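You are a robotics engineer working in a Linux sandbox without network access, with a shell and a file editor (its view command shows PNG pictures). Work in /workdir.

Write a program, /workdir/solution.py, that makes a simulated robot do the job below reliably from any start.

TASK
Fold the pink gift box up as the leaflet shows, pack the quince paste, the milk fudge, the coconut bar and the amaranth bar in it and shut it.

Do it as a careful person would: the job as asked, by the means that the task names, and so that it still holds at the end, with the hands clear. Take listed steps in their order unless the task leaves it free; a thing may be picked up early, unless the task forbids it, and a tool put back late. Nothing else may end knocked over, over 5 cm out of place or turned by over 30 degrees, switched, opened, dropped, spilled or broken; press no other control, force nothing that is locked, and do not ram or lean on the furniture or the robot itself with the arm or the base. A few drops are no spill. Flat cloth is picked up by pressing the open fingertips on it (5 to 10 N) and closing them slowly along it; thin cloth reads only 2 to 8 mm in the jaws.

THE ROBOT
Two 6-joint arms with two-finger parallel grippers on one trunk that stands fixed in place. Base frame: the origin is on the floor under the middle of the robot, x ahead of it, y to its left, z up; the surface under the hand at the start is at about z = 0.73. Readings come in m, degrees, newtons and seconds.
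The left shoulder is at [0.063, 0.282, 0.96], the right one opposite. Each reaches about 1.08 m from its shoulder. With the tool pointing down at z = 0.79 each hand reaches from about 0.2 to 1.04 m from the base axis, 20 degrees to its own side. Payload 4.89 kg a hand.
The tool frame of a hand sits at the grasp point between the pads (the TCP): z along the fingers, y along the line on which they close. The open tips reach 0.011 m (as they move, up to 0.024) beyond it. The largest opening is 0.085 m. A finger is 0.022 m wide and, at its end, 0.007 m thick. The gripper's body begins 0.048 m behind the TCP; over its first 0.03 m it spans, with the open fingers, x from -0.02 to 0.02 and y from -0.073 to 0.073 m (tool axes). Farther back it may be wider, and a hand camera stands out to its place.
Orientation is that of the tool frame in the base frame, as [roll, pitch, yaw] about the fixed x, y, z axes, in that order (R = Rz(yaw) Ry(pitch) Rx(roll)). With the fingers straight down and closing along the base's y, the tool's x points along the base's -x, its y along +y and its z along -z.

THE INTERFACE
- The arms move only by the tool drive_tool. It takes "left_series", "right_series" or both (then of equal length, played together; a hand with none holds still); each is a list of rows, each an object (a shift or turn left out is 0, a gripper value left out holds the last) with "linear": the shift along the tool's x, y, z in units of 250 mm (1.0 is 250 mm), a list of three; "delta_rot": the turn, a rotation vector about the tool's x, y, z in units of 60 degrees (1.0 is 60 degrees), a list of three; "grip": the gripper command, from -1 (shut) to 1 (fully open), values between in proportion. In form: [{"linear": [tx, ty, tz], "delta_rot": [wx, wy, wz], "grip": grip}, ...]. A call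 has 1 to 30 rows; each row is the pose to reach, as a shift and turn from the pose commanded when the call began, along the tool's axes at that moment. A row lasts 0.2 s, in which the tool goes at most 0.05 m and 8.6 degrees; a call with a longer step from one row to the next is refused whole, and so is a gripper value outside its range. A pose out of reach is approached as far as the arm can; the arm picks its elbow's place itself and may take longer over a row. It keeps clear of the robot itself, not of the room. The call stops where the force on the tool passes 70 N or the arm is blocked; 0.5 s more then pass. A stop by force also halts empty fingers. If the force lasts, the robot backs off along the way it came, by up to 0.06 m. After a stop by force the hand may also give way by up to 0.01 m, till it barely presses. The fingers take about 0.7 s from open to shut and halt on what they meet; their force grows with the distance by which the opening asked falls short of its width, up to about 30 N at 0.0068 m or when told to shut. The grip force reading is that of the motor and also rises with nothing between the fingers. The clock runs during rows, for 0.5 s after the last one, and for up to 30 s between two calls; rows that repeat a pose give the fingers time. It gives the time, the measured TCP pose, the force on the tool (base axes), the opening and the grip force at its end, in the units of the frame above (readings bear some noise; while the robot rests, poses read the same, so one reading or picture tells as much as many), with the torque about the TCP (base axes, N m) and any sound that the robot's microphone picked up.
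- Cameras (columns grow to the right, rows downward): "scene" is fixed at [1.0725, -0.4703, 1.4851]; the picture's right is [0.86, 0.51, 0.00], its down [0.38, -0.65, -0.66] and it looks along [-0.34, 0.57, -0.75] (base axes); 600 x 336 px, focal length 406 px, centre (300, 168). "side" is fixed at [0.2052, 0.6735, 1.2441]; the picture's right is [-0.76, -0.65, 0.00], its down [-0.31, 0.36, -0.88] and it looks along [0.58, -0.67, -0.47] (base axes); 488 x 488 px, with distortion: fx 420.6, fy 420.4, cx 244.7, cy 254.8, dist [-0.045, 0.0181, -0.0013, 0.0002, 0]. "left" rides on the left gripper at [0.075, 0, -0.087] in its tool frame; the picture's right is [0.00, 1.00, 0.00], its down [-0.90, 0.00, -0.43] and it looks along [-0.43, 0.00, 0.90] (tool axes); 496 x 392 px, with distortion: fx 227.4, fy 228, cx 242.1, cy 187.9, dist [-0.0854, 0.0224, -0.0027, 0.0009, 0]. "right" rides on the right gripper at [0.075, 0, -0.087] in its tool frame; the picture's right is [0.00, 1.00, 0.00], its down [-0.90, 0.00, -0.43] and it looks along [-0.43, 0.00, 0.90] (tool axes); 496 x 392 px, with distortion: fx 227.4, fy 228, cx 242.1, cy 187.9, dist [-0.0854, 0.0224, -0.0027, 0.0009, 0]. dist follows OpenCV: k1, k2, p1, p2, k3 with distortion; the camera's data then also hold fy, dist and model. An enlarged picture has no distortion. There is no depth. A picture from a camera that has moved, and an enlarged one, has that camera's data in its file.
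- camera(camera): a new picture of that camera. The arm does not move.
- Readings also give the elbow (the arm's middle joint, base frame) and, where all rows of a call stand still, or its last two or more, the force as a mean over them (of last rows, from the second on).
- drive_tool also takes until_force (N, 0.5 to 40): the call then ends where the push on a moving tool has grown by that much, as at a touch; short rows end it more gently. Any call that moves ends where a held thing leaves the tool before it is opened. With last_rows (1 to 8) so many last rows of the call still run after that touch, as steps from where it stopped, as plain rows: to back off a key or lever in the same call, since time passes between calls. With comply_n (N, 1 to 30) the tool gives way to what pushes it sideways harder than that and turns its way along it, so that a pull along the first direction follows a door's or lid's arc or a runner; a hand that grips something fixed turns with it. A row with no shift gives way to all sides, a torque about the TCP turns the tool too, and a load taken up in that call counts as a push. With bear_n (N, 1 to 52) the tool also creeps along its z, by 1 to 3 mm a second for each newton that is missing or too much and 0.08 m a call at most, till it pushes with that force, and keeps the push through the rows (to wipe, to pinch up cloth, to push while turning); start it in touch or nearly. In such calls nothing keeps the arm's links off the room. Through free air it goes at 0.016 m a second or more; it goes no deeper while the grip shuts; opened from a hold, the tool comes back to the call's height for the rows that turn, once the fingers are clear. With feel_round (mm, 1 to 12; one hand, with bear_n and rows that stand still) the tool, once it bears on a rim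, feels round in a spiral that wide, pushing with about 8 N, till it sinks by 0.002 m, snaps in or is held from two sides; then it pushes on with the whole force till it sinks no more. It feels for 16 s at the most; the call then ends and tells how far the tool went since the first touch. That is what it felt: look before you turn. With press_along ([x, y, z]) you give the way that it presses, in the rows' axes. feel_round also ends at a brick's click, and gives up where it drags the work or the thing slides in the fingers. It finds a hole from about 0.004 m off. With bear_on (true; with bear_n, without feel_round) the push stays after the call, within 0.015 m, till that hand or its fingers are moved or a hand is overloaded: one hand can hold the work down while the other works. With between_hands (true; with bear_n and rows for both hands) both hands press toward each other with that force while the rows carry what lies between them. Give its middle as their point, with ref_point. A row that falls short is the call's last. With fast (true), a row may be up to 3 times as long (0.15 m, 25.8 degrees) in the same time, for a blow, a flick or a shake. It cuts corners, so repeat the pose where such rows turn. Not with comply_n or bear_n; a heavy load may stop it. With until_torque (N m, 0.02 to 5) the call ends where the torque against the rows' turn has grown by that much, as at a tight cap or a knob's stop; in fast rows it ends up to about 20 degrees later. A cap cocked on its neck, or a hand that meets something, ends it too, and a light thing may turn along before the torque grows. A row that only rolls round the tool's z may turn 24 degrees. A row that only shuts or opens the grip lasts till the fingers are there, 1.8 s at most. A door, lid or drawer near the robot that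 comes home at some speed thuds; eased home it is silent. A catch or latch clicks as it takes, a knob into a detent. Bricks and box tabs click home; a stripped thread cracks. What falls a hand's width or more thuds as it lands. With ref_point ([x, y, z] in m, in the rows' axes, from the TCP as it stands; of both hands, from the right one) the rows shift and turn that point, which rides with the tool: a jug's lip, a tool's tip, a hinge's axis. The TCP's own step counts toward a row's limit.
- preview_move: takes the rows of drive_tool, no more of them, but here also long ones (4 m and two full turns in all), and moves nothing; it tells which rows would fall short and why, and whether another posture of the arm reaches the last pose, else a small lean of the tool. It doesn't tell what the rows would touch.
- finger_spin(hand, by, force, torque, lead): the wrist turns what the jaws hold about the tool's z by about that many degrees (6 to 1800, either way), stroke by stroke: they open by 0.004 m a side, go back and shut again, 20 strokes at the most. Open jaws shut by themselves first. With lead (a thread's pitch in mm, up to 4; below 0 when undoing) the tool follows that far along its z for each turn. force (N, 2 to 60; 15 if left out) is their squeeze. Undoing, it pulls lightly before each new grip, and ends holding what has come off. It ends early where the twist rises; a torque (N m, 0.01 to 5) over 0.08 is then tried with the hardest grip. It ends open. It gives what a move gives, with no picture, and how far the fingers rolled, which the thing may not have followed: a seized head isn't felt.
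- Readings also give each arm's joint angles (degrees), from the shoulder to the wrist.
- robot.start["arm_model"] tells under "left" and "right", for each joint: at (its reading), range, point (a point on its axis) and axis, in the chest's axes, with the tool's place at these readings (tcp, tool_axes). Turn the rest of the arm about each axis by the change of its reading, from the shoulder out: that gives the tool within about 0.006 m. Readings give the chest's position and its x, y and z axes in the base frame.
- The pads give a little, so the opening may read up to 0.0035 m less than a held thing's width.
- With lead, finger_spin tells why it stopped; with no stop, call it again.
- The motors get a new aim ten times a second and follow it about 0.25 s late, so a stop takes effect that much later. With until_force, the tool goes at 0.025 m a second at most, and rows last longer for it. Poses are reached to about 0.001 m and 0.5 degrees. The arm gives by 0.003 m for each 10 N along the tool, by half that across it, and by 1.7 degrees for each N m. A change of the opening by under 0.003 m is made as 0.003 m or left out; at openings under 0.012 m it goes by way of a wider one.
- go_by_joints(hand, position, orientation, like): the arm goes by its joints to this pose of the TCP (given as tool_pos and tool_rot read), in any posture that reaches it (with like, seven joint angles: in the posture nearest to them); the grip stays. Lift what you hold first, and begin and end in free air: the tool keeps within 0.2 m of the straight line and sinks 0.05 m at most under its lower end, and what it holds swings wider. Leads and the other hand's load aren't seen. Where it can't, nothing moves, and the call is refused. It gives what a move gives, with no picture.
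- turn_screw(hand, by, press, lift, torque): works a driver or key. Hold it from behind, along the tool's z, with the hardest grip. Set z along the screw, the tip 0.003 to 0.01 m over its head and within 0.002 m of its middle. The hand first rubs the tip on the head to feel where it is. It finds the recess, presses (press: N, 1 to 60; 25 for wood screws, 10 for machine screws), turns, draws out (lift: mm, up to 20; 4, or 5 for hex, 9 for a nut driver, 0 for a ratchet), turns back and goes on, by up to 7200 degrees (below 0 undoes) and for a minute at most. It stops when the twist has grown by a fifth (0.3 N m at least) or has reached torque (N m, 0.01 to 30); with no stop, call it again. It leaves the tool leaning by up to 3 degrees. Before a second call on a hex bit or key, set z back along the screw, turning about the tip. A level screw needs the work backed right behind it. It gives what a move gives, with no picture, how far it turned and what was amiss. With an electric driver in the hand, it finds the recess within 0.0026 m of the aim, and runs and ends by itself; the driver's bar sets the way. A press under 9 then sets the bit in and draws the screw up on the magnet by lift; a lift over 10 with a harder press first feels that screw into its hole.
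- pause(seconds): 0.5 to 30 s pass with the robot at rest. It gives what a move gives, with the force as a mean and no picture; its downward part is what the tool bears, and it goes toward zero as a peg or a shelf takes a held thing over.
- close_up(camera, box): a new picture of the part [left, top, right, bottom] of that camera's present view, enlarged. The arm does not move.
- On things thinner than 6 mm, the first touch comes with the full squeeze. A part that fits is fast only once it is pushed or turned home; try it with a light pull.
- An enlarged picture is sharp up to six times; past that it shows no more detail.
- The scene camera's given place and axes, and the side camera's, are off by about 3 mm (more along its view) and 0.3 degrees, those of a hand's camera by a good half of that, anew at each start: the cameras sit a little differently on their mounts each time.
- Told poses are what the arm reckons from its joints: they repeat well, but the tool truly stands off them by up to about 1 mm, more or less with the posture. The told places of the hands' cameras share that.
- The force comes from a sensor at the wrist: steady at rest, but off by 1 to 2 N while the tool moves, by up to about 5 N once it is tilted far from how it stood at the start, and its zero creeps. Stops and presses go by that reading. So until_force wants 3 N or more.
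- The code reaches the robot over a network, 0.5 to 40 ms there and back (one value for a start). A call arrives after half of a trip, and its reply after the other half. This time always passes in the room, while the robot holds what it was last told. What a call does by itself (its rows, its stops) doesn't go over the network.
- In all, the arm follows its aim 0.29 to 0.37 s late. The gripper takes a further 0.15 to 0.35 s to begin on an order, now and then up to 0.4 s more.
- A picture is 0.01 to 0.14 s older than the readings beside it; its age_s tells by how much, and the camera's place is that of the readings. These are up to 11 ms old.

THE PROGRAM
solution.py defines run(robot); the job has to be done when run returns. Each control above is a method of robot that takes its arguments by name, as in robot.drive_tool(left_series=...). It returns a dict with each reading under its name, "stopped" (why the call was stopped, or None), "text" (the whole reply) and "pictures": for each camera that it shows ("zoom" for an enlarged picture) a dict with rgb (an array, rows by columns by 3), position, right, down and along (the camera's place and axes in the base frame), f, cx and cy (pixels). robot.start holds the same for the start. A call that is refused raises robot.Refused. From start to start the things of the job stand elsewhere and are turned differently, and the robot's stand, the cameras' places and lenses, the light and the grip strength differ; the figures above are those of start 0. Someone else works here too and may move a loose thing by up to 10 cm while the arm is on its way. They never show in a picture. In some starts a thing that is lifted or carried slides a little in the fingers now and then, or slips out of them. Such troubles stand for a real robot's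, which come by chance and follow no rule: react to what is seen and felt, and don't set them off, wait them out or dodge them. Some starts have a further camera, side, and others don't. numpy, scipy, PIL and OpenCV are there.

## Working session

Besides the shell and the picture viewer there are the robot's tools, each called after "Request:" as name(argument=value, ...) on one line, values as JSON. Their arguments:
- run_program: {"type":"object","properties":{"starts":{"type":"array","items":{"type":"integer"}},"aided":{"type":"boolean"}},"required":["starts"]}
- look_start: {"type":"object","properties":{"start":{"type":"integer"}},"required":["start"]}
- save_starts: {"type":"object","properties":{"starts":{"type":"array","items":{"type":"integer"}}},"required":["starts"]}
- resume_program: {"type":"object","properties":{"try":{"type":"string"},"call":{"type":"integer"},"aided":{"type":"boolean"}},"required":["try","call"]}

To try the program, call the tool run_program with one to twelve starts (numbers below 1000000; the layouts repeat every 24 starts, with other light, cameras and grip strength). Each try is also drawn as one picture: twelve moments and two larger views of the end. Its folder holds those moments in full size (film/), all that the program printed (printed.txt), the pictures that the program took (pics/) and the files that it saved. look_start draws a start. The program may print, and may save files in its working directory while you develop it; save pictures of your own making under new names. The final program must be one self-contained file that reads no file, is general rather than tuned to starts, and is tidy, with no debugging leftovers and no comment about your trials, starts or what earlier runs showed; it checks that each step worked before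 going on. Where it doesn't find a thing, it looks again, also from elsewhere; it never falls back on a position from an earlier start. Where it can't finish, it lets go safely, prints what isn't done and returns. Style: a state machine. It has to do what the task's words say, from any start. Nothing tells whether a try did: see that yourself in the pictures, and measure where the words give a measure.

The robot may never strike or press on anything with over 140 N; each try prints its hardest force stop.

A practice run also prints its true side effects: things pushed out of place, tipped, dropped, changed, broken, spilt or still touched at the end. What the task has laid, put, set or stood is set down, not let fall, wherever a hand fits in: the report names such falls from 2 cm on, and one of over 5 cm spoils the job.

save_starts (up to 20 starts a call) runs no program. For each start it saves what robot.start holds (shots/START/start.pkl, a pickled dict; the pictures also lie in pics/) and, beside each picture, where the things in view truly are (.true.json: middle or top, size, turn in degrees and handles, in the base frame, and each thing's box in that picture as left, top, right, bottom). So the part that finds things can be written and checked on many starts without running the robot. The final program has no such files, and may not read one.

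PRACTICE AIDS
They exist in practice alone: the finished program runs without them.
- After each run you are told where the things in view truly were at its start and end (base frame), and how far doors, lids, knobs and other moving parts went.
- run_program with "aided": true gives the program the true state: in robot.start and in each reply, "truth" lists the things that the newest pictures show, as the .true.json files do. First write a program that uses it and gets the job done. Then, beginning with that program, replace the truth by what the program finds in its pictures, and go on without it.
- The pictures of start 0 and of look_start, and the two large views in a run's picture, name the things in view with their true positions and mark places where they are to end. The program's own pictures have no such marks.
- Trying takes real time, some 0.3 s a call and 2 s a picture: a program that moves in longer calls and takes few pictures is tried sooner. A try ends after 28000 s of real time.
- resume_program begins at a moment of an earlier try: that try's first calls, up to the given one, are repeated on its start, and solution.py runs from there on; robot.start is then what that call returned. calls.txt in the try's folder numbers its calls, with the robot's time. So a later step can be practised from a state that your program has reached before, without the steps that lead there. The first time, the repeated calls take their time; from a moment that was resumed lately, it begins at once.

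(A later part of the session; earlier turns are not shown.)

Request:
run_program(starts=[58,1011,59,60,61,62,63,64,65,66,67,68], aided=true)

```text
start 58: the program ran to its end; ended at 620 s after 368 calls; force stops 0; side effects: none; picture: runs/090_start58/film.png
truly, at the start (base frame, m): pink gift box middle [0.688, -0.105, 0.731], turned -84.0 degrees; quince paste middle [0.919, 0.088, 0.739], turned 30.0 degrees; pink gift box inside top [0.692, -0.105, 0.732], turned -84.0 degrees; milk fudge middle [0.74, -0.383, 0.739], turned 2.0 degrees; coconut bar middle [0.881, -0.323, 0.739], turned 100.0 degrees; amaranth bar middle [0.748, 0.147, 0.739], turned -9.0 degrees; pink gift box left inner wall middle [0.671, 0.062, 0.731], turned to 0.0 degrees (shut 90.0, open 0.0); pink gift box left wall top middle [0.674, 0.034, 0.731], turned to 0.0 degrees (shut 90.0, open 0.0); pink gift box left front ear middle [0.6, -0.007, 0.731], turned to -0.0 degrees (shut 90.0, open 0.0); pink gift box left outer wall middle [0.677, 0.006, 0.731], turned to -0.0 degrees (shut 90.0, open 0.0); brass wing nut middle [0.79, 0.297, 0.83], turned -90.0 degrees; pink gift box left back ear middle [0.755, 0.009, 0.731], turned to 0.0 degrees (shut 90.0, open 0.0); pink gift box front wall middle [0.61, -0.114, 0.731], turned to 0.0 degrees (shut 90.0, open 0.0); pink gift box right inner wall middle [0.706, -0.273, 0.731], turned to 0.0 degrees (shut 90.0, open 0.0); pink gift box left lid wing middle [0.837, 0.007, 0.731], turned to 0.0 degrees (shut 90.0, open 0.0); mill bridge middle [0.79, 0.361, 0.819], turned -90.0 degrees
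truly, at the end (base frame, m): pink gift box middle [0.633, -0.102, 0.731], turned -91.0 degrees; quince paste middle [0.656, -0.062, 0.741], turned 89.0 degrees; pink gift box inside top [0.637, -0.102, 0.732], turned -91.0 degrees; milk fudge middle [0.656, -0.139, 0.741], turned -90.0 degrees; coconut bar middle [0.612, -0.143, 0.741], turned 88.0 degrees; amaranth bar middle [0.615, -0.066, 0.741], turned -91.0 degrees; pink gift box right wall top middle [0.633, -0.186, 0.783], turned to 90.7 degrees (shut 90.0, open 0.0); pink gift box left wall top middle [0.634, -0.018, 0.783], turned to 91.6 degrees (shut 90.0, open 0.0); pink gift box right back ear middle [0.662, -0.186, 0.755], turned to 89.5 degrees (shut 90.0, open 0.0); pink gift box right outer wall middle [0.633, -0.188, 0.757], turned to 89.5 degrees (shut 90.0, open 0.0); pink gift box right lid wing middle [0.631, -0.18, 0.763], turned to 87.8 degrees (shut 90.0, open 0.0); pink gift box right inner wall middle [0.633, -0.183, 0.757], turned to 89.4 degrees (shut 90.0, open 0.0); pink gift box left lid wing middle [0.632, -0.024, 0.763], turned to 88.0 degrees (shut 90.0, open 0.0); pink gift box left outer wall middle [0.634, -0.016, 0.757], turned to 89.5 degrees (shut 90.0, open 0.0); pink gift box right front ear middle [0.602, -0.185, 0.756], turned to 89.5 degrees (shut 90.0, open 0.0); pink gift box left inner wall middle [0.634, -0.021, 0.757], turned to 88.3 degrees (shut 90.0, open 0.0)
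truly, parts that move: pink gift box left inner wall turns from 90 (shut) to 0 (open) degrees: 0 at the start, 0 to 107.5 on the way, 88.3 at the end; pink gift box left wall top turns from 90 (shut) to 0 (open) degrees: 0 at the start, -0.1 to 102.7 on the way, 91.6 at the end; pink gift box left front ear turns from 90 (shut) to 0 (open) degrees: -0 at the start, -27.7 to 160.3 on the way, 89.5 at the end; pink gift box left outer wall turns from 90 (shut) to 0 (open) degrees: -0 at the start, -0 to 90.5 on the way, 89.5 at the end; pink gift box left back ear turns from 90 (shut) to 0 (open) degrees: 0 at the start, -33.2 to 150.9 on the way, 89.5 at the end; pink gift box front wall turns from 90 (shut) to 0 (open) degrees: 0 at the start, 0 to 149.3 on the way, 89.2 at the end; pink gift box right inner wall turns from 90 (shut) to 0 (open) degrees: 0 at the start, 0 to 107.2 on the way, 89.4 at the end; pink gift box left lid wing turns from 90 (shut) to 0 (open) degrees: 0 at the start, 0 to 143.3 on the way, 88 at the end

start 1011: the program ran to its end; ended at 683 s after 422 calls; force stops 0; side effects: none; picture: runs/090_start1011/film.png
truly, at the start (base frame, m): pink gift box middle [0.699, -0.019, 0.731], turned -123.0 degrees; quince paste middle [0.63, 0.257, 0.739], turned -114.0 degrees; pink gift box inside top [0.702, -0.021, 0.732], turned -123.0 degrees; milk fudge middle [0.847, -0.208, 0.741], turned 121.0 degrees; coconut bar middle [0.697, -0.297, 0.739], turned -145.0 degrees; amaranth bar middle [0.713, 0.277, 0.739], turned -76.0 degrees; brass wing nut middle [0.74, 0.397, 0.83], turned -90.0 degrees; pink gift box right inner wall middle [0.607, -0.16, 0.731], turned to -0.0 degrees (shut 90.0, open 0.0);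 mill bridge middle [0.74, 0.461, 0.819], turned -90.0 degrees; pink gift box right wall top middle [0.623, -0.137, 0.731], turned to -0.0 degrees (shut 90.0, open 0.0); pink gift box right back ear middle [0.706, -0.151, 0.731], turned to 0.0 degrees (shut 90.0, open 0.0); pink gift box right lid wing middle [0.78, -0.187, 0.731], turned to 0.0 degrees (shut 90.0, open 0.0); pink gift box right outer wall middle [0.638, -0.113, 0.731], turned to 0.0 degrees (shut 90.0, open 0.0); pink gift box left front ear middle [0.692, 0.113, 0.731], turned to -0.0 degrees (shut 90.0, open 0.0); new grinding disc middle [0.82, 0.321, 0.742], turned -90.0 degrees; pink gift box left inner wall middle [0.791, 0.122, 0.731], turned to -0.0 degrees (shut 90.0, open 0.0)
truly, at the end (base frame, m): pink gift box middle [0.584, -0.001, 0.731], turned -90.0 degrees; quince paste middle [0.603, 0.039, 0.741], turned -90.0 degrees; pink gift box inside top [0.588, -0.001, 0.732], turned -90.0 degrees; milk fudge middle [0.602, -0.037, 0.741], turned 90.0 degrees; coconut bar middle [0.562, -0.044, 0.741], turned -92.0 degrees; amaranth bar middle [0.562, 0.034, 0.741], turned -90.0 degrees; pink gift box right wall top middle [0.583, -0.085, 0.783], turned to 90.4 degrees (shut 90.0, open 0.0); pink gift box left wall top middle [0.584, 0.083, 0.783], turned to 89.1 degrees (shut 90.0, open 0.0); pink gift box right back ear middle [0.613, -0.085, 0.755], turned to 89.5 degrees (shut 90.0, open 0.0); pink gift box right outer wall middle [0.583, -0.087, 0.757], turned to 89.5 degrees (shut 90.0, open 0.0); pink gift box right lid wing middle [0.581, -0.079, 0.763], turned to 87.8 degrees (shut 90.0, open 0.0); pink gift box right inner wall middle [0.583, -0.082, 0.757], turned to 89.7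 degrees (shut 90.0, open 0.0); pink gift box left lid wing middle [0.582, 0.077, 0.763], turned to 88.8 degrees (shut 90.0, open 0.0); pink gift box left outer wall middle [0.584, 0.085, 0.757], turned to 89.5 degrees (shut 90.0, open 0.0); pink gift box left inner wall middle [0.584, 0.08, 0.758], turned to 90.1 degrees (shut 90.0, open 0.0); pink gift box right front ear middle [0.552, -0.085, 0.756], turned to 89.5 degrees (shut 90.0, open 0.0)
truly, parts that move: pink gift box right inner wall turns from 90 (shut) to 0 (open) degrees: -0 at the start, -0 to 107.5 on the way, 89.7 at the end; pink gift box right wall top turns from 90 (shut) to 0 (open) degrees: -0 at the start, -0.1 to 102 on the way, 90.4 at the end; pink gift box right back ear turns from 90 (shut) to 0 (open) degrees: 0 at the start, -27.7 to 151.4 on the way, 89.5 at the end; pink gift box right lid wing turns from 90 (shut) to 0 (open) degrees: 0 at the start, 0 to 144.2 on the way, 87.8 at the end; pink gift box right outer wall turns from 90 (shut) to 0 (open) degrees: 0 at the start, 0 to 90.5 on the way, 89.5 at the end; pink gift box left front ear turns from 90 (shut) to 0 (open) degrees: -0 at the start, -27.8 to 160.2 on the way, 89.5 at the end; pink gift box left inner wall turns from 90 (shut) to 0 (open) degrees: -0 at the start, -0 to 106.6 on the way, 90.1 at the end; pink gift box left outer wall turns from 90 (shut) to 0 (open) degrees: -0 at the start, -0 to 90.4 on the way, 89.5 at the end

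start 59: the program ran to its end; ended at 581 s after 348 calls; force stops 0; side effects: none; picture: runs/090_start59/film.png
truly, at the start (base frame, m): pink gift box middle [0.686, 0.089, 0.731], turned -93.0 degrees; quince paste middle [0.704, 0.414, 0.739], turned 1.0 degrees; pink gift box inside top [0.69, 0.089, 0.732], turned -93.0 degrees; milk fudge middle [0.861, -0.141, 0.739], turned 87.0 degrees; coconut bar middle [0.67, -0.191, 0.739], turned 150.0 degrees; amaranth bar middle [0.921, 0.273, 0.739], turned 64.0 degrees; brass wing nut middle [0.79, 0.497, 0.83], turned -90.0 degrees; pink gift box left inner wall middle [0.696, 0.257, 0.731], turned to 0.0 degrees (shut 90.0, open 0.0); pink gift box left wall top middle [0.694, 0.229, 0.731], turned to 0.0 degrees (shut 90.0, open 0.0); mill bridge middle [0.79, 0.561, 0.819], turned -90.0 degrees; pink gift box left front ear middle [0.614, 0.2, 0.731], turned to -0.0 degrees (shut 90.0, open 0.0); pink gift box left outer wall middle [0.692, 0.201, 0.731], turned to -0.0 degrees (shut 90.0, open 0.0); brass wing nut middle [0.79, 0.625, 0.83], turned -90.0 degrees; pink gift box left back ear middle [0.77, 0.191, 0.731], turned to 0.0 degrees (shut 90.0, open 0.0); pink gift box right inner wall middle [0.677, -0.079, 0.731], turned to 0.0 degrees (shut 90.0, open 0.0); pink gift box right wall top middle [0.678, -0.051, 0.731], turned to 0.0 degrees (shut 90.0, open 0.0)
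truly, at the end (base frame, m): pink gift box middle [0.633, 0.062, 0.731], turned -90.0 degrees; quince paste middle [0.654, 0.102, 0.741], turned -90.0 degrees; pink gift box inside top [0.637, 0.062, 0.732], turned -90.0 degrees; milk fudge middle [0.654, 0.026, 0.741], turned 90.0 degrees; coconut bar middle [0.613, 0.02, 0.741], turned 90.0 degrees; amaranth bar middle [0.613, 0.098, 0.741], turned 90.0 degrees; pink gift box left wall top middle [0.633, 0.146, 0.783], turned to 89.7 degrees (shut 90.0, open 0.0); pink gift box right wall top middle [0.634, -0.022, 0.783], turned to 90.2 degrees (shut 90.0, open 0.0); pink gift box left back ear middle [0.663, 0.146, 0.755], turned to 89.5 degrees (shut 90.0, open 0.0); pink gift box left outer wall middle [0.633, 0.148, 0.757], turned to 89.5 degrees (shut 90.0, open 0.0); pink gift box left lid wing middle [0.632, 0.14, 0.762], turned to 88.4 degrees (shut 90.0, open 0.0); pink gift box left inner wall middle [0.633, 0.143, 0.758], turned to 89.9 degrees (shut 90.0, open 0.0); pink gift box right outer wall middle [0.634, -0.024, 0.757], turned to 89.5 degrees (shut 90.0, open 0.0); pink gift box right lid wing middle [0.632, -0.016, 0.762], turned to 88.8 degrees (shut 90.0, open 0.0); pink gift box left front ear middle [0.602, 0.145, 0.756], turned to 89.5 degrees (shut 90.0, open 0.0); pink gift box right inner wall middle [0.634, -0.019, 0.757], turned to 89.0 degrees (shut 90.0, open 0.0)
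truly, parts that move: pink gift box left inner wall turns from 90 (shut) to 0 (open) degrees: 0 at the start, 0 to 107.5 on the way, 89.9 at the end; pink gift box left wall top turns from 90 (shut) to 0 (open) degrees: 0 at the start, -0.1 to 101.5 on the way, 89.7 at the end; pink gift box left front ear turns from 90 (shut) to 0 (open) degrees: -0 at the start, -27.7 to 160.6 on the way, 89.5 at the end; pink gift box left outer wall turns from 90 (shut) to 0 (open) degrees: -0 at the start, -0 to 90.5 on the way, 89.5 at the end; pink gift box left back ear turns from 90 (shut) to 0 (open) degrees: 0 at the start, -27.7 to 150.1 on the way, 89.5 at the end; pink gift box right inner wall turns from 90 (shut) to 0 (open) degrees: 0 at the start, 0 to 103.2 on the way, 89 at the end; pink gift box right wall top turns from 90 (shut) to 0 (open) degrees: 0 at the start, -0.1 to 102.9 on the way, 90.2 at the end; pink gift box right back ear turns from 90 (shut) to 0 (open) degrees: 0 at the start, -27.7 to 151.9 on the way, 89.5 at the end

start 60: the program ran to its end; ended at 610 s after 369 calls; force stops 0; side effects: none; picture: runs/090_start60/film.png
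truly, at the start (base frame, m): pink gift box middle [0.721, 0.05, 0.731], turned -53.0 degrees; quince paste middle [0.822, 0.201, 0.741], turned 76.0 degrees; pink gift box inside top [0.724, 0.053, 0.732], turned -53.0 degrees; milk fudge middle [0.802, -0.273, 0.739], turned -148.0 degrees; coconut bar middle [0.641, -0.238, 0.739], turned -169.0 degrees; amaranth bar middle [0.659, 0.338, 0.739], turned -87.0 degrees; brass wing nut middle [0.79, 0.397, 0.83], turned -90.0 degrees; pink gift box left inner wall middle [0.62, 0.185, 0.731], turned to -0.0 degrees (shut 90.0, open 0.0); pink gift box left wall top middle [0.637, 0.163, 0.731], turned to -0.0 degrees (shut 90.0, open 0.0); pink gift box left back ear middle [0.719, 0.182, 0.731], turned to 0.0 degrees (shut 90.0, open 0.0); pink gift box left outer wall middle [0.654, 0.14, 0.731], turned to 0.0 degrees (shut 90.0, open 0.0); mill bridge middle [0.79, 0.461, 0.819], turned -90.0 degrees; pink gift box left lid wing middle [0.791, 0.223, 0.731], turned to 0.0 degrees (shut 90.0, open 0.0); pink gift box left front ear middle [0.594, 0.089, 0.731], turned to -0.0 degrees (shut 90.0, open 0.0); brass wing nut middle [0.79, 0.525, 0.83], turned -90.0 degrees; new grinding disc middle [0.87, 0.321, 0.742], turned -90.0 degrees
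truly, at the end (base frame, m): pink gift box middle [0.633, 0.018, 0.731], turned -90.0 degrees; quince paste middle [0.652, 0.059, 0.741], turned 91.0 degrees; pink gift box inside top [0.637, 0.018, 0.732], turned -90.0 degrees; milk fudge middle [0.652, -0.017, 0.741], turned -91.0 degrees; coconut bar middle [0.61, -0.022, 0.741], turned -91.0 degrees; amaranth bar middle [0.612, 0.055, 0.741], turned -90.0 degrees; pink gift box right wall top middle [0.633, -0.066, 0.783], turned to 91.6 degrees (shut 90.0, open 0.0); pink gift box left wall top middle [0.633, 0.102, 0.783], turned to 88.5 degrees (shut 90.0, open 0.0); pink gift box right back ear middle [0.662, -0.066, 0.755], turned to 89.5 degrees (shut 90.0, open 0.0); pink gift box right outer wall middle [0.633, -0.068, 0.757], turned to 89.5 degrees (shut 90.0, open 0.0); pink gift box right lid wing middle [0.631, -0.06, 0.763], turned to 87.8 degrees (shut 90.0, open 0.0); pink gift box right inner wall middle [0.633, -0.063, 0.757], turned to 88.5 degrees (shut 90.0, open 0.0); pink gift box right front ear middle [0.602, -0.066, 0.756], turned to 89.5 degrees (shut 90.0, open 0.0); pink gift box left lid wing middle [0.631, 0.096, 0.763], turned to 88.8 degrees (shut 90.0, open 0.0); pink gift box left outer wall middle [0.633, 0.104, 0.757], turned to 89.5 degrees (shut 90.0, open 0.0); pink gift box left inner wall middle [0.633, 0.099, 0.758], turned to 90.7 degrees (shut 90.0, open 0.0)
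truly, parts that move: pink gift box left inner wall turns from 90 (shut) to 0 (open) degrees: -0 at the start, -0 to 101.9 on the way, 90.7 at the end; pink gift box left wall top turns from 90 (shut) to 0 (open) degrees: -0 at the start, -0.1 to 102.6 on the way, 88.5 at the end; pink gift box left back ear turns from 90 (shut) to 0 (open) degrees: 0 at the start, -30 to 151.4 on the way, 89.5 at the end; pink gift box left outer wall turns from 90 (shut) to 0 (open) degrees: 0 at the start, 0 to 90.5 on the way, 89.5 at the end; pink gift box left lid wing turns from 90 (shut) to 0 (open) degrees: 0 at the start, 0 to 142.5 on the way, 88.8 at the end; pink gift box left front ear turns from 90 (shut) to 0 (open) degrees: -0 at the start, -27.7 to 158.5 on the way, 89.5 at the end; pink gift box right outer wall turns from 90 (shut) to 0 (open) degrees: -0 at the start, -0 to 90.5 on the way, 89.5 at the end; pink gift box right wall top turns from 90 (shut) to 0 (open) degrees: -0 at the start, -0.1 to 102.9 on the way, 91.6 at the end

start 61: the program ran to its end; ended at 558 s after 323 calls; force stops 0; side effects: none; picture: runs/090_start61/film.png
truly, at the start (base frame, m): pink gift box middle [0.726, -0.032, 0.731], turned -68.0 degrees; quince paste middle [0.704, 0.214, 0.739], turned 148.0 degrees; pink gift box inside top [0.73, -0.03, 0.732], turned -68.0 degrees; milk fudge middle [0.743, -0.29, 0.739], turned 158.0 degrees; coconut bar middle [0.645, -0.258, 0.739], turned 111.0 degrees; amaranth bar middle [0.705, 0.318, 0.739], turned 65.0 degrees; pink gift box left inner wall middle [0.663, 0.124, 0.731], turned to 0.0 degrees (shut 90.0, open 0.0); pink gift box left wall top middle [0.673, 0.098, 0.731], turned to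 0.0 degrees (shut 90.0, open 0.0); pink gift box left front ear middle [0.614, 0.038, 0.731], turned to -0.0 degrees (shut 90.0, open 0.0); pink gift box left outer wall middle [0.684, 0.072, 0.731], turned to -0.0 degrees (shut 90.0, open 0.0); pink gift box left back ear middle [0.758, 0.097, 0.731], turned to 0.0 degrees (shut 90.0, open 0.0); pink gift box right front ear middle [0.694, -0.16, 0.731], turned to -0.0 degrees (shut 90.0, open 0.0); brass wing nut middle [0.79, 0.397, 0.83], turned -90.0 degrees; pink gift box front wall middle [0.653, -0.062, 0.731], turned to 0.0 degrees (shut 90.0, open 0.0); pink gift box left lid wing middle [0.838, 0.118, 0.731], turned to 0.0 degrees (shut 90.0, open 0.0); pink gift box right wall top middle [0.779, -0.162, 0.731], turned to 0.0 degrees (shut 90.0, open 0.0)
truly, at the end (base frame, m): pink gift box middle [0.634, 0.027, 0.731], turned -90.0 degrees; quince paste middle [0.658, 0.067, 0.741], turned 88.0 degrees; pink gift box inside top [0.638, 0.027, 0.732], turned -90.0 degrees; milk fudge middle [0.656, -0.009, 0.741], turned 89.0 degrees; coconut bar middle [0.614, -0.014, 0.741], turned 87.0 degrees; amaranth bar middle [0.619, 0.063, 0.741], turned 88.0 degrees; pink gift box left wall top middle [0.634, 0.111, 0.783], turned to 91.6 degrees (shut 90.0, open 0.0); pink gift box right wall top middle [0.633, -0.057, 0.783], turned to 90.8 degrees (shut 90.0, open 0.0); pink gift box left back ear middle [0.664, 0.11, 0.755], turned to 89.5 degrees (shut 90.0, open 0.0); pink gift box left outer wall middle [0.634, 0.113, 0.757], turned to 89.5 degrees (shut 90.0, open 0.0); pink gift box left lid wing middle [0.633, 0.105, 0.763], turned to 87.9 degrees (shut 90.0, open 0.0); pink gift box left inner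 wall middle [0.634, 0.108, 0.757], turned to 88.4 degrees (shut 90.0, open 0.0); brass wing nut middle [0.79, 0.397, 0.83], turned -90.0 degrees; pink gift box right outer wall middle [0.633, -0.059, 0.757], turned to 89.5 degrees (shut 90.0, open 0.0); pink gift box right lid wing middle [0.631, -0.051, 0.763], turned to 88.3 degrees (shut 90.0, open 0.0); pink gift box left front ear middle [0.604, 0.111, 0.756], turned to 89.5 degrees (shut 90.0, open 0.0)
truly, parts that move: pink gift box left inner wall turns from 90 (shut) to 0 (open) degrees: 0 at the start, 0 to 105.2 on the way, 88.4 at the end; pink gift box left wall top turns from 90 (shut) to 0 (open) degrees: 0 at the start, -0.1 to 101.7 on the way, 91.6 at the end; pink gift box left front ear turns from 90 (shut) to 0 (open) degrees: -0 at the start, -29.2 to 161.1 on the way, 89.5 at the end; pink gift box left outer wall turns from 90 (shut) to 0 (open) degrees: -0 at the start, -0 to 90.6 on the way, 89.5 at the end; pink gift box left back ear turns from 90 (shut) to 0 (open) degrees: 0 at the start, -27.7 to 151.1 on the way, 89.5 at the end; pink gift box right front ear turns from 90 (shut) to 0 (open) degrees: -0 at the start, -29.2 to 156.7 on the way, 89.5 at the end; pink gift box front wall turns from 90 (shut) to 0 (open) degrees: 0 at the start, 0 to 150.5 on the way, 89.1 at the end; pink gift box left lid wing turns from 90 (shut) to 0 (open) degrees: 0 at the start, 0 to 143 on the way, 87.9 at the end

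start 62: the program ran to its end; ended at 598 s after 346 calls; force stops 0; side effects: none; picture: runs/090_start62/film.png
truly, at the start (base frame, m): pink gift box middle [0.73, 0.071, 0.731], turned -81.0 degrees; quince paste middle [0.712, 0.351, 0.739], turned -28.0 degrees; pink gift box inside top [0.734, 0.072, 0.732], turned -81.0 degrees; milk fudge middle [0.935, -0.087, 0.739], turned 82.0 degrees; coconut bar middle [0.841, -0.162, 0.739], turned -117.0 degrees; amaranth bar middle [0.936, 0.256, 0.739], turned -25.0 degrees; brass wing nut middle [0.84, 0.497, 0.83], turned -90.0 degrees; mill bridge middle [0.84, 0.561, 0.819], turned -90.0 degrees; pink gift box left inner wall middle [0.705, 0.237, 0.731], turned to 0.0 degrees (shut 90.0, open 0.0); pink gift box right front ear middle [0.669, -0.046, 0.731], turned to -0.0 degrees (shut 90.0, open 0.0); brass wing nut middle [0.84, 0.625, 0.83], turned -90.0 degrees; pink gift box left wall top middle [0.709, 0.21, 0.731], turned to 0.0 degrees (shut 90.0, open 0.0); pink gift box left outer wall middle [0.713, 0.182, 0.731], turned to -0.0 degrees (shut 90.0, open 0.0); pink gift box left front ear middle [0.637, 0.165, 0.731], turned to -0.0 degrees (shut 90.0, open 0.0); pink gift box right inner wall middle [0.755, -0.095, 0.731], turned to 0.0 degrees (shut 90.0, open 0.0); pink gift box right wall top middle [0.751, -0.068, 0.731], turned to 0.0 degrees (shut 90.0, open 0.0)
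truly, at the end (base frame, m): pink gift box middle [0.683, 0.062, 0.731], turned -90.0 degrees; quince paste middle [0.703, 0.103, 0.741], turned -90.0 degrees; pink gift box inside top [0.687, 0.062, 0.732], turned -90.0 degrees; milk fudge middle [0.703, 0.026, 0.741], turned 91.0 degrees; coconut bar middle [0.663, 0.02, 0.741], turned -90.0 degrees; amaranth bar middle [0.663, 0.097, 0.741], turned -90.0 degrees; pink gift box left wall top middle [0.683, 0.145, 0.783], turned to 91.2 degrees (shut 90.0, open 0.0); pink gift box right wall top middle [0.684, -0.022, 0.783], turned to 90.7 degrees (shut 90.0, open 0.0); pink gift box left back ear middle [0.712, 0.145, 0.755], turned to 89.5 degrees (shut 90.0, open 0.0); pink gift box left outer wall middle [0.683, 0.148, 0.757], turned to 89.5 degrees (shut 90.0, open 0.0); pink gift box left lid wing middle [0.681, 0.14, 0.763], turned to 87.8 degrees (shut 90.0, open 0.0); pink gift box left inner wall middle [0.683, 0.143, 0.757], turned to 88.9 degrees (shut 90.0, open 0.0); pink gift box right lid wing middle [0.682, -0.017, 0.763], turned to 88.2 degrees (shut 90.0, open 0.0); pink gift box right outer wall middle [0.684, -0.024, 0.757], turned to 89.5 degrees (shut 90.0, open 0.0); pink gift box left front ear middle [0.652, 0.145, 0.756], turned to 89.5 degrees (shut 90.0, open 0.0); pink gift box right inner wall middle [0.684, -0.02, 0.757], turned to 89.1 degrees (shut 90.0, open 0.0)
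truly, parts that move: pink gift box left inner wall turns from 90 (shut) to 0 (open) degrees: 0 at the start, 0 to 105.2 on the way, 88.9 at the end; pink gift box right front ear turns from 90 (shut) to 0 (open) degrees: -0 at the start, -25.9 to 159.9 on the way, 89.5 at the end; pink gift box left wall top turns from 90 (shut) to 0 (open) degrees: 0 at the start, -0.1 to 102.6 on the way, 91.2 at the end; pink gift box left outer wall turns from 90 (shut) to 0 (open) degrees: -0 at the start, -0 to 90.5 on the way, 89.5 at the end; pink gift box left front ear turns from 90 (shut) to 0 (open) degrees: -0 at the start, -25.9 to 159.4 on the way, 89.5 at the end; pink gift box right inner wall turns from 90 (shut) to 0 (open) degrees: 0 at the start, 0 to 107.4 on the way, 89.1 at the end; pink gift box right wall top turns from 90 (shut) to 0 (open) degrees: 0 at the start, -0.1 to 102.9 on the way, 90.7 at the end; pink gift box right outer wall turns from 90 (shut) to 0 (open) degrees: -0 at the start, -0 to 90.5 on the way, 89.5 at the end

start 63: the program ran to its end; ended at 676 s after 418 calls; force stops 0; side effects: none; picture: runs/090_start63/film.png
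truly, at the start (base frame, m): pink gift box middle [0.798, -0.119, 0.731], turned -105.0 degrees; quince paste middle [0.783, 0.16, 0.739], turned 129.0 degrees; pink gift box inside top [0.802, -0.12, 0.732], turned -105.0 degrees; milk fudge middle [0.823, -0.366, 0.739], turned 136.0 degrees; coconut bar middle [0.961, -0.307, 0.74], turned -51.0 degrees; amaranth bar middle [0.955, 0.03, 0.739], turned 84.0 degrees; brass wing nut middle [0.84, 0.297, 0.83], turned -90.0 degrees; pink gift box left front ear middle [0.751, 0.004, 0.731], turned to -0.0 degrees (shut 90.0, open 0.0); pink gift box right inner wall middle [0.753, -0.281, 0.731], turned to 0.0 degrees (shut 90.0, open 0.0); pink gift box right front ear middle [0.695, -0.202, 0.731], turned to -0.0 degrees (shut 90.0, open 0.0); pink gift box right wall top middle [0.761, -0.255, 0.731], turned to 0.0 degrees (shut 90.0, open 0.0); mill bridge middle [0.84, 0.361, 0.819], turned -90.0 degrees; pink gift box right outer wall middle [0.768, -0.227, 0.731], turned to 0.0 degrees (shut 90.0, open 0.0); pink gift box left inner wall middle [0.842, 0.043, 0.731], turned to 0.0 degrees (shut 90.0, open 0.0); pink gift box left wall top middle [0.835, 0.016, 0.731], turned to -0.0 degrees (shut 90.0, open 0.0); pink gift box front wall middle [0.722, -0.098, 0.731], turned to -0.0 degrees (shut 90.0, open 0.0)
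truly, at the end (base frame, m): pink gift box middle [0.681, -0.083, 0.731], turned -90.0 degrees; quince paste middle [0.702, -0.043, 0.741], turned 90.0 degrees; pink gift box inside top [0.685, -0.083, 0.732], turned -90.0 degrees; milk fudge middle [0.702, -0.119, 0.741], turned 90.0 degrees; coconut bar middle [0.661, -0.123, 0.741], turned -91.0 degrees; amaranth bar middle [0.664, -0.045, 0.741], turned 89.0 degrees; pink gift box right wall top middle [0.681, -0.167, 0.783], turned to 88.7 degrees (shut 90.0, open 0.0); pink gift box left wall top middle [0.682, 0.001, 0.783], turned to 90.7 degrees (shut 90.0, open 0.0); pink gift box right back ear middle [0.71, -0.167, 0.755], turned to 89.5 degrees (shut 90.0, open 0.0); pink gift box right outer wall middle [0.68, -0.169, 0.757], turned to 89.5 degrees (shut 90.0, open 0.0); pink gift box right lid wing middle [0.679, -0.161, 0.763], turned to 88.8 degrees (shut 90.0, open 0.0); pink gift box right inner wall middle [0.681, -0.164, 0.758], turned to 90.5 degrees (shut 90.0, open 0.0); pink gift box right front ear middle [0.65, -0.166, 0.756], turned to 89.5 degrees (shut 90.0, open 0.0); pink gift box left outer wall middle [0.682, 0.003, 0.757], turned to 89.5 degrees (shut 90.0, open 0.0); pink gift box left lid wing middle [0.68, -0.005, 0.763], turned to 88.8 degrees (shut 90.0, open 0.0); pink gift box left inner wall middle [0.682, -0.002, 0.757], turned to 88.5 degrees (shut 90.0, open 0.0)
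truly, parts that move: pink gift box left front ear turns from 90 (shut) to 0 (open) degrees: -0 at the start, -27.7 to 157.9 on the way, 89.5 at the end; pink gift box right inner wall turns from 90 (shut) to 0 (open) degrees: 0 at the start, 0 to 107.1 on the way, 90.5 at the end; pink gift box right front ear turns from 90 (shut) to 0 (open) degrees: -0 at the start, -27.7 to 160.3 on the way, 89.5 at the end; pink gift box right wall top turns from 90 (shut) to 0 (open) degrees: 0 at the start, 0 to 100.1 on the way, 88.7 at the end; pink gift box right outer wall turns from 90 (shut) to 0 (open) degrees: 0 at the start, 0 to 90.5 on the way, 89.5 at the end; pink gift box left inner wall turns from 90 (shut) to 0 (open) degrees: 0 at the start, 0 to 103.5 on the way, 88.5 at the end; pink gift box left wall top turns from 90 (shut) to 0 (open) degrees: -0 at the start, -0.1 to 102.9 on the way, 90.7 at the end; pink gift box front wall turns from 90 (shut) to 0 (open) degrees: -0 at the start, -0 to 149.5 on the way, 89.2 at the end

start 64: the program ran to its end; ended at 523 s after 302 calls; force stops 5, the hardest at 106 N; side effects: sweet amaranth broken; mill nut2 was pushed out of place; picture: runs/090_start64/film.png
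truly, at the start (base frame, m): pink gift box middle [0.741, 0.153, 0.731], turned -109.0 degrees; quince paste middle [0.693, 0.345, 0.739], turned -51.0 degrees; pink gift box inside top [0.745, 0.152, 0.732], turned -109.0 degrees; milk fudge middle [0.895, -0.101, 0.739], turned -19.0 degrees; coconut bar middle [0.794, -0.161, 0.739], turned -106.0 degrees; amaranth bar middle [0.949, 0.277, 0.739], turned 85.0 degrees; pink gift box left front ear middle [0.702, 0.28, 0.731], turned to -0.0 degrees (shut 90.0, open 0.0); brass wing nut middle [0.84, 0.497, 0.83], turned -90.0 degrees; pink gift box left inner wall middle [0.796, 0.313, 0.731], turned to 0.0 degrees (shut 90.0, open 0.0); pink gift box left wall top middle [0.787, 0.286, 0.731], turned to 0.0 degrees (shut 90.0, open 0.0); mill bridge middle [0.84, 0.561, 0.819], turned -90.0 degrees; pink gift box right inner wall middle [0.687, -0.006, 0.731], turned to 0.0 degrees (shut 90.0, open 0.0); pink gift box left outer wall middle [0.778, 0.259, 0.731], turned to -0.0 degrees (shut 90.0, open 0.0); pink gift box front wall middle [0.667, 0.179, 0.731], turned to 0.0 degrees (shut 90.0, open 0.0); pink gift box right wall top middle [0.696, 0.021, 0.731], turned to 0.0 degrees (shut 90.0, open 0.0); brass wing nut middle [0.84, 0.625, 0.83], turned -90.0 degrees
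truly, at the end (base frame, m): pink gift box middle [0.643, 0.101, 0.731], turned -90.0 degrees; quince paste middle [0.683, 0.39, 0.739], turned -90.0 degrees; pink gift box inside top [0.647, 0.101, 0.732], turned -90.0 degrees; milk fudge middle [0.895, -0.101, 0.739], turned -19.0 degrees; coconut bar middle [0.794, -0.161, 0.739], turned -106.0 degrees; amaranth bar middle [0.757, 0.445, 0.739], turned 33.0 degrees; pink gift box left lid wing middle [0.736, 0.197, 0.829], turned to 0.0 degrees (shut 90.0, open 0.0); pink gift box right lid wing middle [0.734, 0.004, 0.829], turned to 0.0 degrees (shut 90.0, open 0.0); pink gift box right front ear middle [0.611, 0.02, 0.756], turned to 94.0 degrees (shut 90.0, open 0.0); pink gift box right inner wall middle [0.642, -0.067, 0.731], turned to 0.1 degrees (shut 90.0, open 0.0); pink gift box left inner wall middle [0.644, 0.269, 0.731], turned to 0.0 degrees (shut 90.0, open 0.0); pink gift box right wall top middle [0.642, -0.039, 0.731], turned to -0.0 degrees (shut 90.0, open 0.0); pink gift box right back ear middle [0.679, 0.016, 0.76], turned to 87.1 degrees (shut 90.0, open 0.0); pink gift box left wall top middle [0.644, 0.241, 0.731], turned to -0.0 degrees (shut 90.0, open 0.0); pink gift box left back ear middle [0.68, 0.185, 0.76], turned to 88.9 degrees (shut 90.0, open 0.0); pink gift box right outer wall middle [0.642, -0.011, 0.731], turned to 0.0 degrees (shut 90.0, open 0.0)
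truly, parts that move: pink gift box left front ear turns from 90 (shut) to 0 (open) degrees: -0 at the start, -27.7 to 159.8 on the way, 95.4 at the end; pink gift box left inner wall turns from 90 (shut) to 0 (open) degrees: 0 at the start, 0 to 0.1 on the way, 0 at the end; pink gift box left wall top turns from 90 (shut) to 0 (open) degrees: 0 at the start, -0.1 to 0 on the way, -0 at the end; pink gift box right inner wall turns from 90 (shut) to 0 (open) degrees: 0 at the start, 0 to 0.1 on the way, 0.1 at the end; pink gift box left outer wall turns from 90 (shut) to 0 (open) degrees: -0 at the start, -0 to 0.1 on the way, 0.1 at the end; pink gift box front wall turns from 90 (shut) to 0 (open) degrees: 0 at the start, 0 to 150.1 on the way, 87.7 at the end; pink gift box right wall top turns from 90 (shut) to 0 (open) degrees: 0 at the start, -0.1 to 0 on the way, -0 at the end; pink gift box right back ear turns from 90 (shut) to 0 (open) degrees: 0 at the start, -27.7 to 150.1 on the way, 87.1 at the end

start 65: the program ran to its end; ended at 609 s after 369 calls; force stops 0; side effects: none; picture: runs/090_start65/film.png
truly, at the start (base frame, m): pink gift box middle [0.683, 0.07, 0.731], turned -73.0 degrees; quince paste middle [0.619, 0.22, 0.741], turned 143.0 degrees; pink gift box inside top [0.687, 0.071, 0.732], turned -73.0 degrees; milk fudge middle [0.68, -0.213, 0.739], turned 40.0 degrees; coconut bar middle [0.88, -0.169, 0.739], turned 116.0 degrees; amaranth bar middle [0.762, 0.316, 0.739], turned -148.0 degrees; brass wing nut middle [0.79, 0.447, 0.83], turned -90.0 degrees; mill bridge middle [0.79, 0.511, 0.819], turned -90.0 degrees; pink gift box left inner wall middle [0.634, 0.231, 0.731], turned to 0.0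 degrees (shut 90.0, open 0.0); pink gift box left wall top middle [0.642, 0.205, 0.731], turned to 0.0 degrees (shut 90.0, open 0.0); pink gift box left back ear middle [0.727, 0.195, 0.731], turned to 0.0 degrees (shut 90.0, open 0.0); pink gift box left outer wall middle [0.65, 0.177, 0.731], turned to -0.0 degrees (shut 90.0, open 0.0); brass wing nut middle [0.79, 0.575, 0.83], turned -90.0 degrees; pink gift box left lid wing middle [0.808, 0.209, 0.731], turned to 0.0 degrees (shut 90.0, open 0.0); pink gift box right inner wall middle [0.731, -0.091, 0.731], turned to 0.0 degrees (shut 90.0, open 0.0); new grinding disc middle [0.87, 0.371, 0.742], turned -90.0 degrees
truly, at the end (base frame, m): pink gift box middle [0.632, 0.005, 0.731], turned -90.0 degrees; quince paste middle [0.65, 0.047, 0.741], turned 90.0 degrees; pink gift box inside top [0.636, 0.005, 0.732], turned -90.0 degrees; milk fudge middle [0.652, -0.03, 0.741], turned 90.0 degrees; coconut bar middle [0.61, -0.037, 0.741], turned 89.0 degrees; amaranth bar middle [0.61, 0.04, 0.741], turned -89.0 degrees; pink gift box right wall top middle [0.632, -0.079, 0.783], turned to 91.5 degrees (shut 90.0, open 0.0); pink gift box left wall top middle [0.631, 0.088, 0.783], turned to 90.8 degrees (shut 90.0, open 0.0); pink gift box right back ear middle [0.661, -0.079, 0.755], turned to 89.5 degrees (shut 90.0, open 0.0); pink gift box right outer wall middle [0.632, -0.081, 0.757], turned to 89.5 degrees (shut 90.0, open 0.0); pink gift box right lid wing middle [0.63, -0.074, 0.764], turned to 87.8 degrees (shut 90.0, open 0.0); pink gift box right inner wall middle [0.632, -0.077, 0.757], turned to 88.5 degrees (shut 90.0, open 0.0); pink gift box left lid wing middle [0.629, 0.083, 0.764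], turned to 88.7 degrees (shut 90.0, open 0.0); pink gift box left outer wall middle [0.631, 0.091, 0.757], turned to 89.5 degrees (shut 90.0, open 0.0); pink gift box left inner wall middle [0.631, 0.086, 0.757], turned to 88.4 degrees (shut 90.0, open 0.0); pink gift box right front ear middle [0.601, -0.079, 0.756], turned to 89.5 degrees (shut 90.0, open 0.0)
truly, parts that move: pink gift box left inner wall turns from 90 (shut) to 0 (open) degrees: 0 at the start, 0 to 104.2 on the way, 88.4 at the end; pink gift box left wall top turns from 90 (shut) to 0 (open) degrees: 0 at the start, 0 to 102.7 on the way, 90.8 at the end; pink gift box left back ear turns from 90 (shut) to 0 (open) degrees: 0 at the start, -27.7 to 148.9 on the way, 89.5 at the end; pink gift box left outer wall turns from 90 (shut) to 0 (open) degrees: -0 at the start, -0 to 90.5 on the way, 89.5 at the end; pink gift box left lid wing turns from 90 (shut) to 0 (open) degrees: 0 at the start, 0 to 144.9 on the way, 88.7 at the end; pink gift box right inner wall turns from 90 (shut) to 0 (open) degrees: 0 at the start, 0 to 106 on the way, 88.5 at the end; pink gift box right outer wall turns from 90 (shut) to 0 (open) degrees: -0 at the start, -0 to 90.5 on the way, 89.5 at the end; pink gift box right back ear turns from 90 (shut) to 0 (open) degrees: 0 at the start, -27.7 to 151.1 on the way, 89.5 at the end

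start 66: the program ran to its end; ended at 665 s after 399 calls; force stops 0; side effects: none; picture: runs/090_start66/film.png
truly, at the start (base frame, m): pink gift box middle [0.732, -0.067, 0.731], turned -70.0 degrees; quince paste middle [0.734, 0.242, 0.739], turned 145.0 degrees; pink gift box inside top [0.736, -0.065, 0.732], turned -70.0 degrees; milk fudge middle [0.777, -0.282, 0.74], turned -82.0 degrees; coconut bar middle [0.928, -0.288, 0.739], turned 93.0 degrees; amaranth bar middle [0.947, 0.146, 0.739], turned 27.0 degrees; brass wing nut middle [0.79, 0.397, 0.83], turned -90.0 degrees; pink gift box left inner wall middle [0.674, 0.091, 0.731], turned to 0.0 degrees (shut 90.0, open 0.0); pink gift box left wall top middle [0.684, 0.065, 0.731], turned to 0.0 degrees (shut 90.0, open 0.0); pink gift box left back ear middle [0.768, 0.06, 0.731], turned to 0.0 degrees (shut 90.0, open 0.0); pink gift box left outer wall middle [0.693, 0.038, 0.731], turned to -0.0 degrees (shut 90.0, open 0.0); mill bridge middle [0.79, 0.461, 0.819], turned -90.0 degrees; new grinding disc middle [0.87, 0.321, 0.742], turned -90.0 degrees; pink gift box left lid wing middle [0.849, 0.079, 0.731], turned to 0.0 degrees (shut 90.0, open 0.0); pink gift box left front ear middle [0.622, 0.006, 0.731], turned to -0.0 degrees (shut 90.0, open 0.0); brass wing nut middle [0.79, 0.525, 0.83], turned -90.0 degrees
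truly, at the end (base frame, m): pink gift box middle [0.633, -0.02, 0.731], turned -90.0 degrees; quince paste middle [0.654, 0.02, 0.741], turned 90.0 degrees; pink gift box inside top [0.637, -0.02, 0.732], turned -90.0 degrees; milk fudge middle [0.654, -0.057, 0.741], turned -89.0 degrees; coconut bar middle [0.613, -0.061, 0.741], turned 90.0 degrees; amaranth bar middle [0.612, 0.015, 0.741], turned 90.0 degrees; pink gift box right wall top middle [0.634, -0.104, 0.783], turned to 89.1 degrees (shut 90.0, open 0.0); pink gift box left wall top middle [0.633, 0.064, 0.783], turned to 92.9 degrees (shut 90.0, open 0.0); pink gift box right back ear middle [0.664, -0.104, 0.755], turned to 89.5 degrees (shut 90.0, open 0.0); pink gift box right outer wall middle [0.634, -0.106, 0.757], turned to 89.5 degrees (shut 90.0, open 0.0); pink gift box right lid wing middle [0.633, -0.098, 0.762], turned to 88.8 degrees (shut 90.0, open 0.0); pink gift box right inner wall middle [0.634, -0.101, 0.758], turned to 90.1 degrees (shut 90.0, open 0.0); pink gift box right front ear middle [0.603, -0.104, 0.756], turned to 89.5 degrees (shut 90.0, open 0.0); pink gift box left outer wall middle [0.633, 0.066, 0.757], turned to 89.5 degrees (shut 90.0, open 0.0); pink gift box left lid wing middle [0.632, 0.058, 0.762], turned to 87.7 degrees (shut 90.0, open 0.0); pink gift box left inner wall middle [0.633, 0.061, 0.757], turned to 87.4 degrees (shut 90.0, open 0.0)
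truly, parts that move: pink gift box left inner wall turns from 90 (shut) to 0 (open) degrees: 0 at the start, 0 to 106.8 on the way, 87.4 at the end; pink gift box left wall top turns from 90 (shut) to 0 (open) degrees: 0 at the start, -0.1 to 102.9 on the way, 92.9 at the end; pink gift box left back ear turns from 90 (shut) to 0 (open) degrees: 0 at the start, -27.7 to 150.5 on the way, 89.5 at the end; pink gift box left outer wall turns from 90 (shut) to 0 (open) degrees: -0 at the start, -0 to 90.5 on the way, 89.5 at the end; pink gift box left lid wing turns from 90 (shut) to 0 (open) degrees: 0 at the start, 0 to 142.1 on the way, 87.7 at the end; pink gift box left front ear turns from 90 (shut) to 0 (open) degrees: -0 at the start, -27.9 to 159.5 on the way, 89.5 at the end; pink gift box right outer wall turns from 90 (shut) to 0 (open) degrees: -0 at the start, -0 to 90.5 on the way, 89.5 at the end; pink gift box right wall top turns from 90 (shut) to 0 (open) degrees: -0 at the start, -0.1 to 100.8 on the way, 89.1 at the end

start 67: the program ran to its end; ended at 640 s after 376 calls; force stops 0; side effects: none; picture: runs/090_start67/film.png
truly, at the start (base frame, m): pink gift box middle [0.692, -0.088, 0.731], turned -115.0 degrees; quince paste middle [0.678, 0.199, 0.739], turned -145.0 degrees; pink gift box inside top [0.695, -0.089, 0.732], turned -115.0 degrees; milk fudge middle [0.902, -0.272, 0.74], turned 127.0 degrees; coconut bar middle [0.821, -0.287, 0.74], turned -166.0 degrees; amaranth bar middle [0.818, 0.149, 0.739], turned 157.0 degrees; pink gift box right inner wall middle [0.62, -0.24, 0.731], turned to -0.0 degrees (shut 90.0, open 0.0); pink gift box right wall top middle [0.632, -0.215, 0.731],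 turned to -0.0 degrees (shut 90.0, open 0.0); pink gift box right back ear middle [0.717, -0.217, 0.731], turned to 0.0 degrees (shut 90.0, open 0.0); pink gift box right outer wall middle [0.644, -0.189, 0.731], turned to 0.0 degrees (shut 90.0, open 0.0); pink gift box right lid wing middle [0.795, -0.243, 0.731], turned to -0.0 degrees (shut 90.0, open 0.0); pink gift box right front ear middle [0.576, -0.151, 0.731], turned to 0.0 degrees (shut 90.0, open 0.0); brass wing nut middle [0.79, 0.347, 0.83], turned -90.0 degrees; pink gift box left front ear middle [0.667, 0.042, 0.731], turned to -0.0 degrees (shut 90.0, open 0.0); pink gift box back wall middle [0.764, -0.122, 0.731], turned to -0.0 degrees (shut 90.0, open 0.0); pink gift box lid middle [0.835, -0.155, 0.731], turned to -0.0 degrees (shut 90.0, open 0.0)
truly, at the end (base frame, m): pink gift box middle [0.634, -0.073, 0.731], turned -90.0 degrees; quince paste middle [0.653, -0.032, 0.741], turned -90.0 degrees; pink gift box inside top [0.638, -0.073, 0.732], turned -90.0 degrees; milk fudge middle [0.654, -0.109, 0.741], turned 91.0 degrees; coconut bar middle [0.612, -0.113, 0.741], turned -91.0 degrees; amaranth bar middle [0.613, -0.036, 0.741], turned 89.0 degrees; pink gift box right wall top middle [0.634, -0.157, 0.783], turned to 91.5 degrees (shut 90.0, open 0.0); pink gift box left wall top middle [0.634, 0.01, 0.783], turned to 89.2 degrees (shut 90.0, open 0.0); pink gift box right back ear middle [0.663, -0.157, 0.755], turned to 89.5 degrees (shut 90.0, open 0.0); pink gift box right outer wall middle [0.634, -0.159, 0.757], turned to 89.5 degrees (shut 90.0, open 0.0); pink gift box right lid wing middle [0.632, -0.152, 0.763], turned to 87.8 degrees (shut 90.0, open 0.0); pink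 gift box right inner wall middle [0.634, -0.155, 0.757], turned to 88.6 degrees (shut 90.0, open 0.0); pink gift box left lid wing middle [0.632, 0.005, 0.763], turned to 88.8 degrees (shut 90.0, open 0.0); pink gift box left outer wall middle [0.634, 0.013, 0.757], turned to 89.5 degrees (shut 90.0, open 0.0); pink gift box right front ear middle [0.603, -0.157, 0.756], turned to 89.5 degrees (shut 90.0, open 0.0); pink gift box left inner wall middle [0.634, 0.008, 0.758], turned to 90.0 degrees (shut 90.0, open 0.0)
truly, parts that move: pink gift box right inner wall turns from 90 (shut) to 0 (open) degrees: -0 at the start, -0 to 106.8 on the way, 88.6 at the end; pink gift box right wall top turns from 90 (shut) to 0 (open) degrees: -0 at the start, -0.1 to 102.9 on the way, 91.5 at the end; pink gift box right back ear turns from 90 (shut) to 0 (open) degrees: 0 at the start, -29.2 to 150.7 on the way, 89.5 at the end; pink gift box right outer wall turns from 90 (shut) to 0 (open) degrees: 0 at the start, 0 to 90.5 on the way, 89.5 at the end; pink gift box right lid wing turns from 90 (shut) to 0 (open) degrees: -0 at the start, -0 to 145.7 on the way, 87.8 at the end; pink gift box right front ear turns from 90 (shut) to 0 (open) degrees: 0 at the start, -27.8 to 161.3 on the way, 89.5 at the end; pink gift box left front ear turns from 90 (shut) to 0 (open) degrees: -0 at the start, -27.8 to 159.1 on the way, 89.5 at the end; pink gift box back wall turns from 90 (shut) to 0 (open) degrees: -0 at the start, -0.5 to 150.5 on the way, 91.3 at the end

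start 68: the program ran to its end; ended at 621 s after 378 calls; force stops 0; side effects: none; picture: runs/090_start68/film.png
truly, at the start (base frame, m): pink gift box middle [0.687, -0.026, 0.731], turned -67.0 degrees; quince paste middle [0.69, 0.252, 0.739], turned -162.0 degrees; pink gift box inside top [0.691, -0.024, 0.732], turned -67.0 degrees; milk fudge middle [0.715, -0.289, 0.739], turned 136.0 degrees; coconut bar middle [0.803, -0.253, 0.739], turned 172.0 degrees; amaranth bar middle [0.84, 0.209, 0.739], turned -30.0 degrees; pink gift box right front ear middle [0.657, -0.155, 0.731], turned to -0.0 degrees (shut 90.0, open 0.0); pink gift box right inner wall middle [0.753, -0.181, 0.731], turned to 0.0 degrees (shut 90.0, open 0.0); pink gift box right wall top middle [0.742, -0.155, 0.731], turned to 0.0 degrees (shut 90.0, open 0.0); pink gift box right outer wall middle [0.731, -0.129, 0.731], turned to -0.0 degrees (shut 90.0, open 0.0); pink gift box left inner wall middle [0.621, 0.129, 0.731], turned to 0.0 degrees (shut 90.0, open 0.0); pink gift box left wall top middle [0.632, 0.103, 0.731], turned to 0.0 degrees (shut 90.0, open 0.0); pink gift box left front ear middle [0.574, 0.042, 0.731], turned to -0.0 degrees (shut 90.0, open 0.0); pink gift box left outer wall middle [0.643, 0.077, 0.731], turned to -0.0 degrees (shut 90.0, open 0.0); pink gift box front wall middle [0.615, -0.057, 0.731], turned to 0.0 degrees (shut 90.0, open 0.0); pink gift box left back ear middle [0.717, 0.103, 0.731], turned to 0.0 degrees (shut 90.0, open 0.0)
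truly, at the end (base frame, m): pink gift box middle [0.631, -0.003, 0.731], turned -90.0 degrees; quince paste middle [0.649, 0.04, 0.741], turned -89.0 degrees; pink gift box inside top [0.635, -0.002, 0.732], turned -90.0 degrees; milk fudge middle [0.65, -0.037, 0.741], turned 91.0 degrees; coconut bar middle [0.609, -0.043, 0.741], turned 89.0 degrees; amaranth bar middle [0.61, 0.034, 0.741], turned -90.0 degrees; pink gift box right wall top middle [0.632, -0.086, 0.783], turned to 89.6 degrees (shut 90.0, open 0.0); pink gift box left wall top middle [0.631, 0.081, 0.783], turned to 87.9 degrees (shut 90.0, open 0.0); pink gift box right back ear middle [0.661, -0.086, 0.755], turned to 89.5 degrees (shut 90.0, open 0.0); pink gift box right outer wall middle [0.632, -0.089, 0.757], turned to 89.5 degrees (shut 90.0, open 0.0); pink gift box right lid wing middle [0.63, -0.08, 0.763], turned to 88.8 degrees (shut 90.0, open 0.0); pink gift box right inner wall middle [0.632, -0.083, 0.758], turned to 89.6 degrees (shut 90.0, open 0.0); pink gift box left lid wing middle [0.629, 0.076, 0.763], turned to 87.7 degrees (shut 90.0, open 0.0); pink gift box left outer wall middle [0.631, 0.084, 0.757], turned to 89.5 degrees (shut 90.0, open 0.0); pink gift box right front ear middle [0.601, -0.086, 0.756], turned to 89.5 degrees (shut 90.0, open 0.0); pink gift box left inner wall middle [0.631, 0.079, 0.758], turned to 92.3 degrees (shut 90.0, open 0.0)
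truly, parts that move: pink gift box right front ear turns from 90 (shut) to 0 (open) degrees: -0 at the start, -27.7 to 162.6 on the way, 89.5 at the end; pink gift box right inner wall turns from 90 (shut) to 0 (open) degrees: 0 at the start, 0 to 105.9 on the way, 89.6 at the end; pink gift box right wall top turns from 90 (shut) to 0 (open) degrees: 0 at the start, -0.1 to 101.2 on the way, 89.6 at the end; pink gift box right outer wall turns from 90 (shut) to 0 (open) degrees: -0 at the start, -0 to 90.4 on the way, 89.5 at the end; pink gift box left inner wall turns from 90 (shut) to 0 (open) degrees: 0 at the start, 0 to 106.1 on the way, 92.3 at the end; pink gift box left wall top turns from 90 (shut) to 0 (open) degrees: 0 at the start, -0.1 to 103 on the way, 87.9 at the end; pink gift box left front ear turns from 90 (shut) to 0 (open) degrees: -0 at the start, -27.7 to 158.2 on the way, 89.5 at the end; pink gift box left outer wall turns from 90 (shut) to 0 (open) degrees: -0 at the start, -0.1 to 90.5 on the way, 89.5 at the end
```

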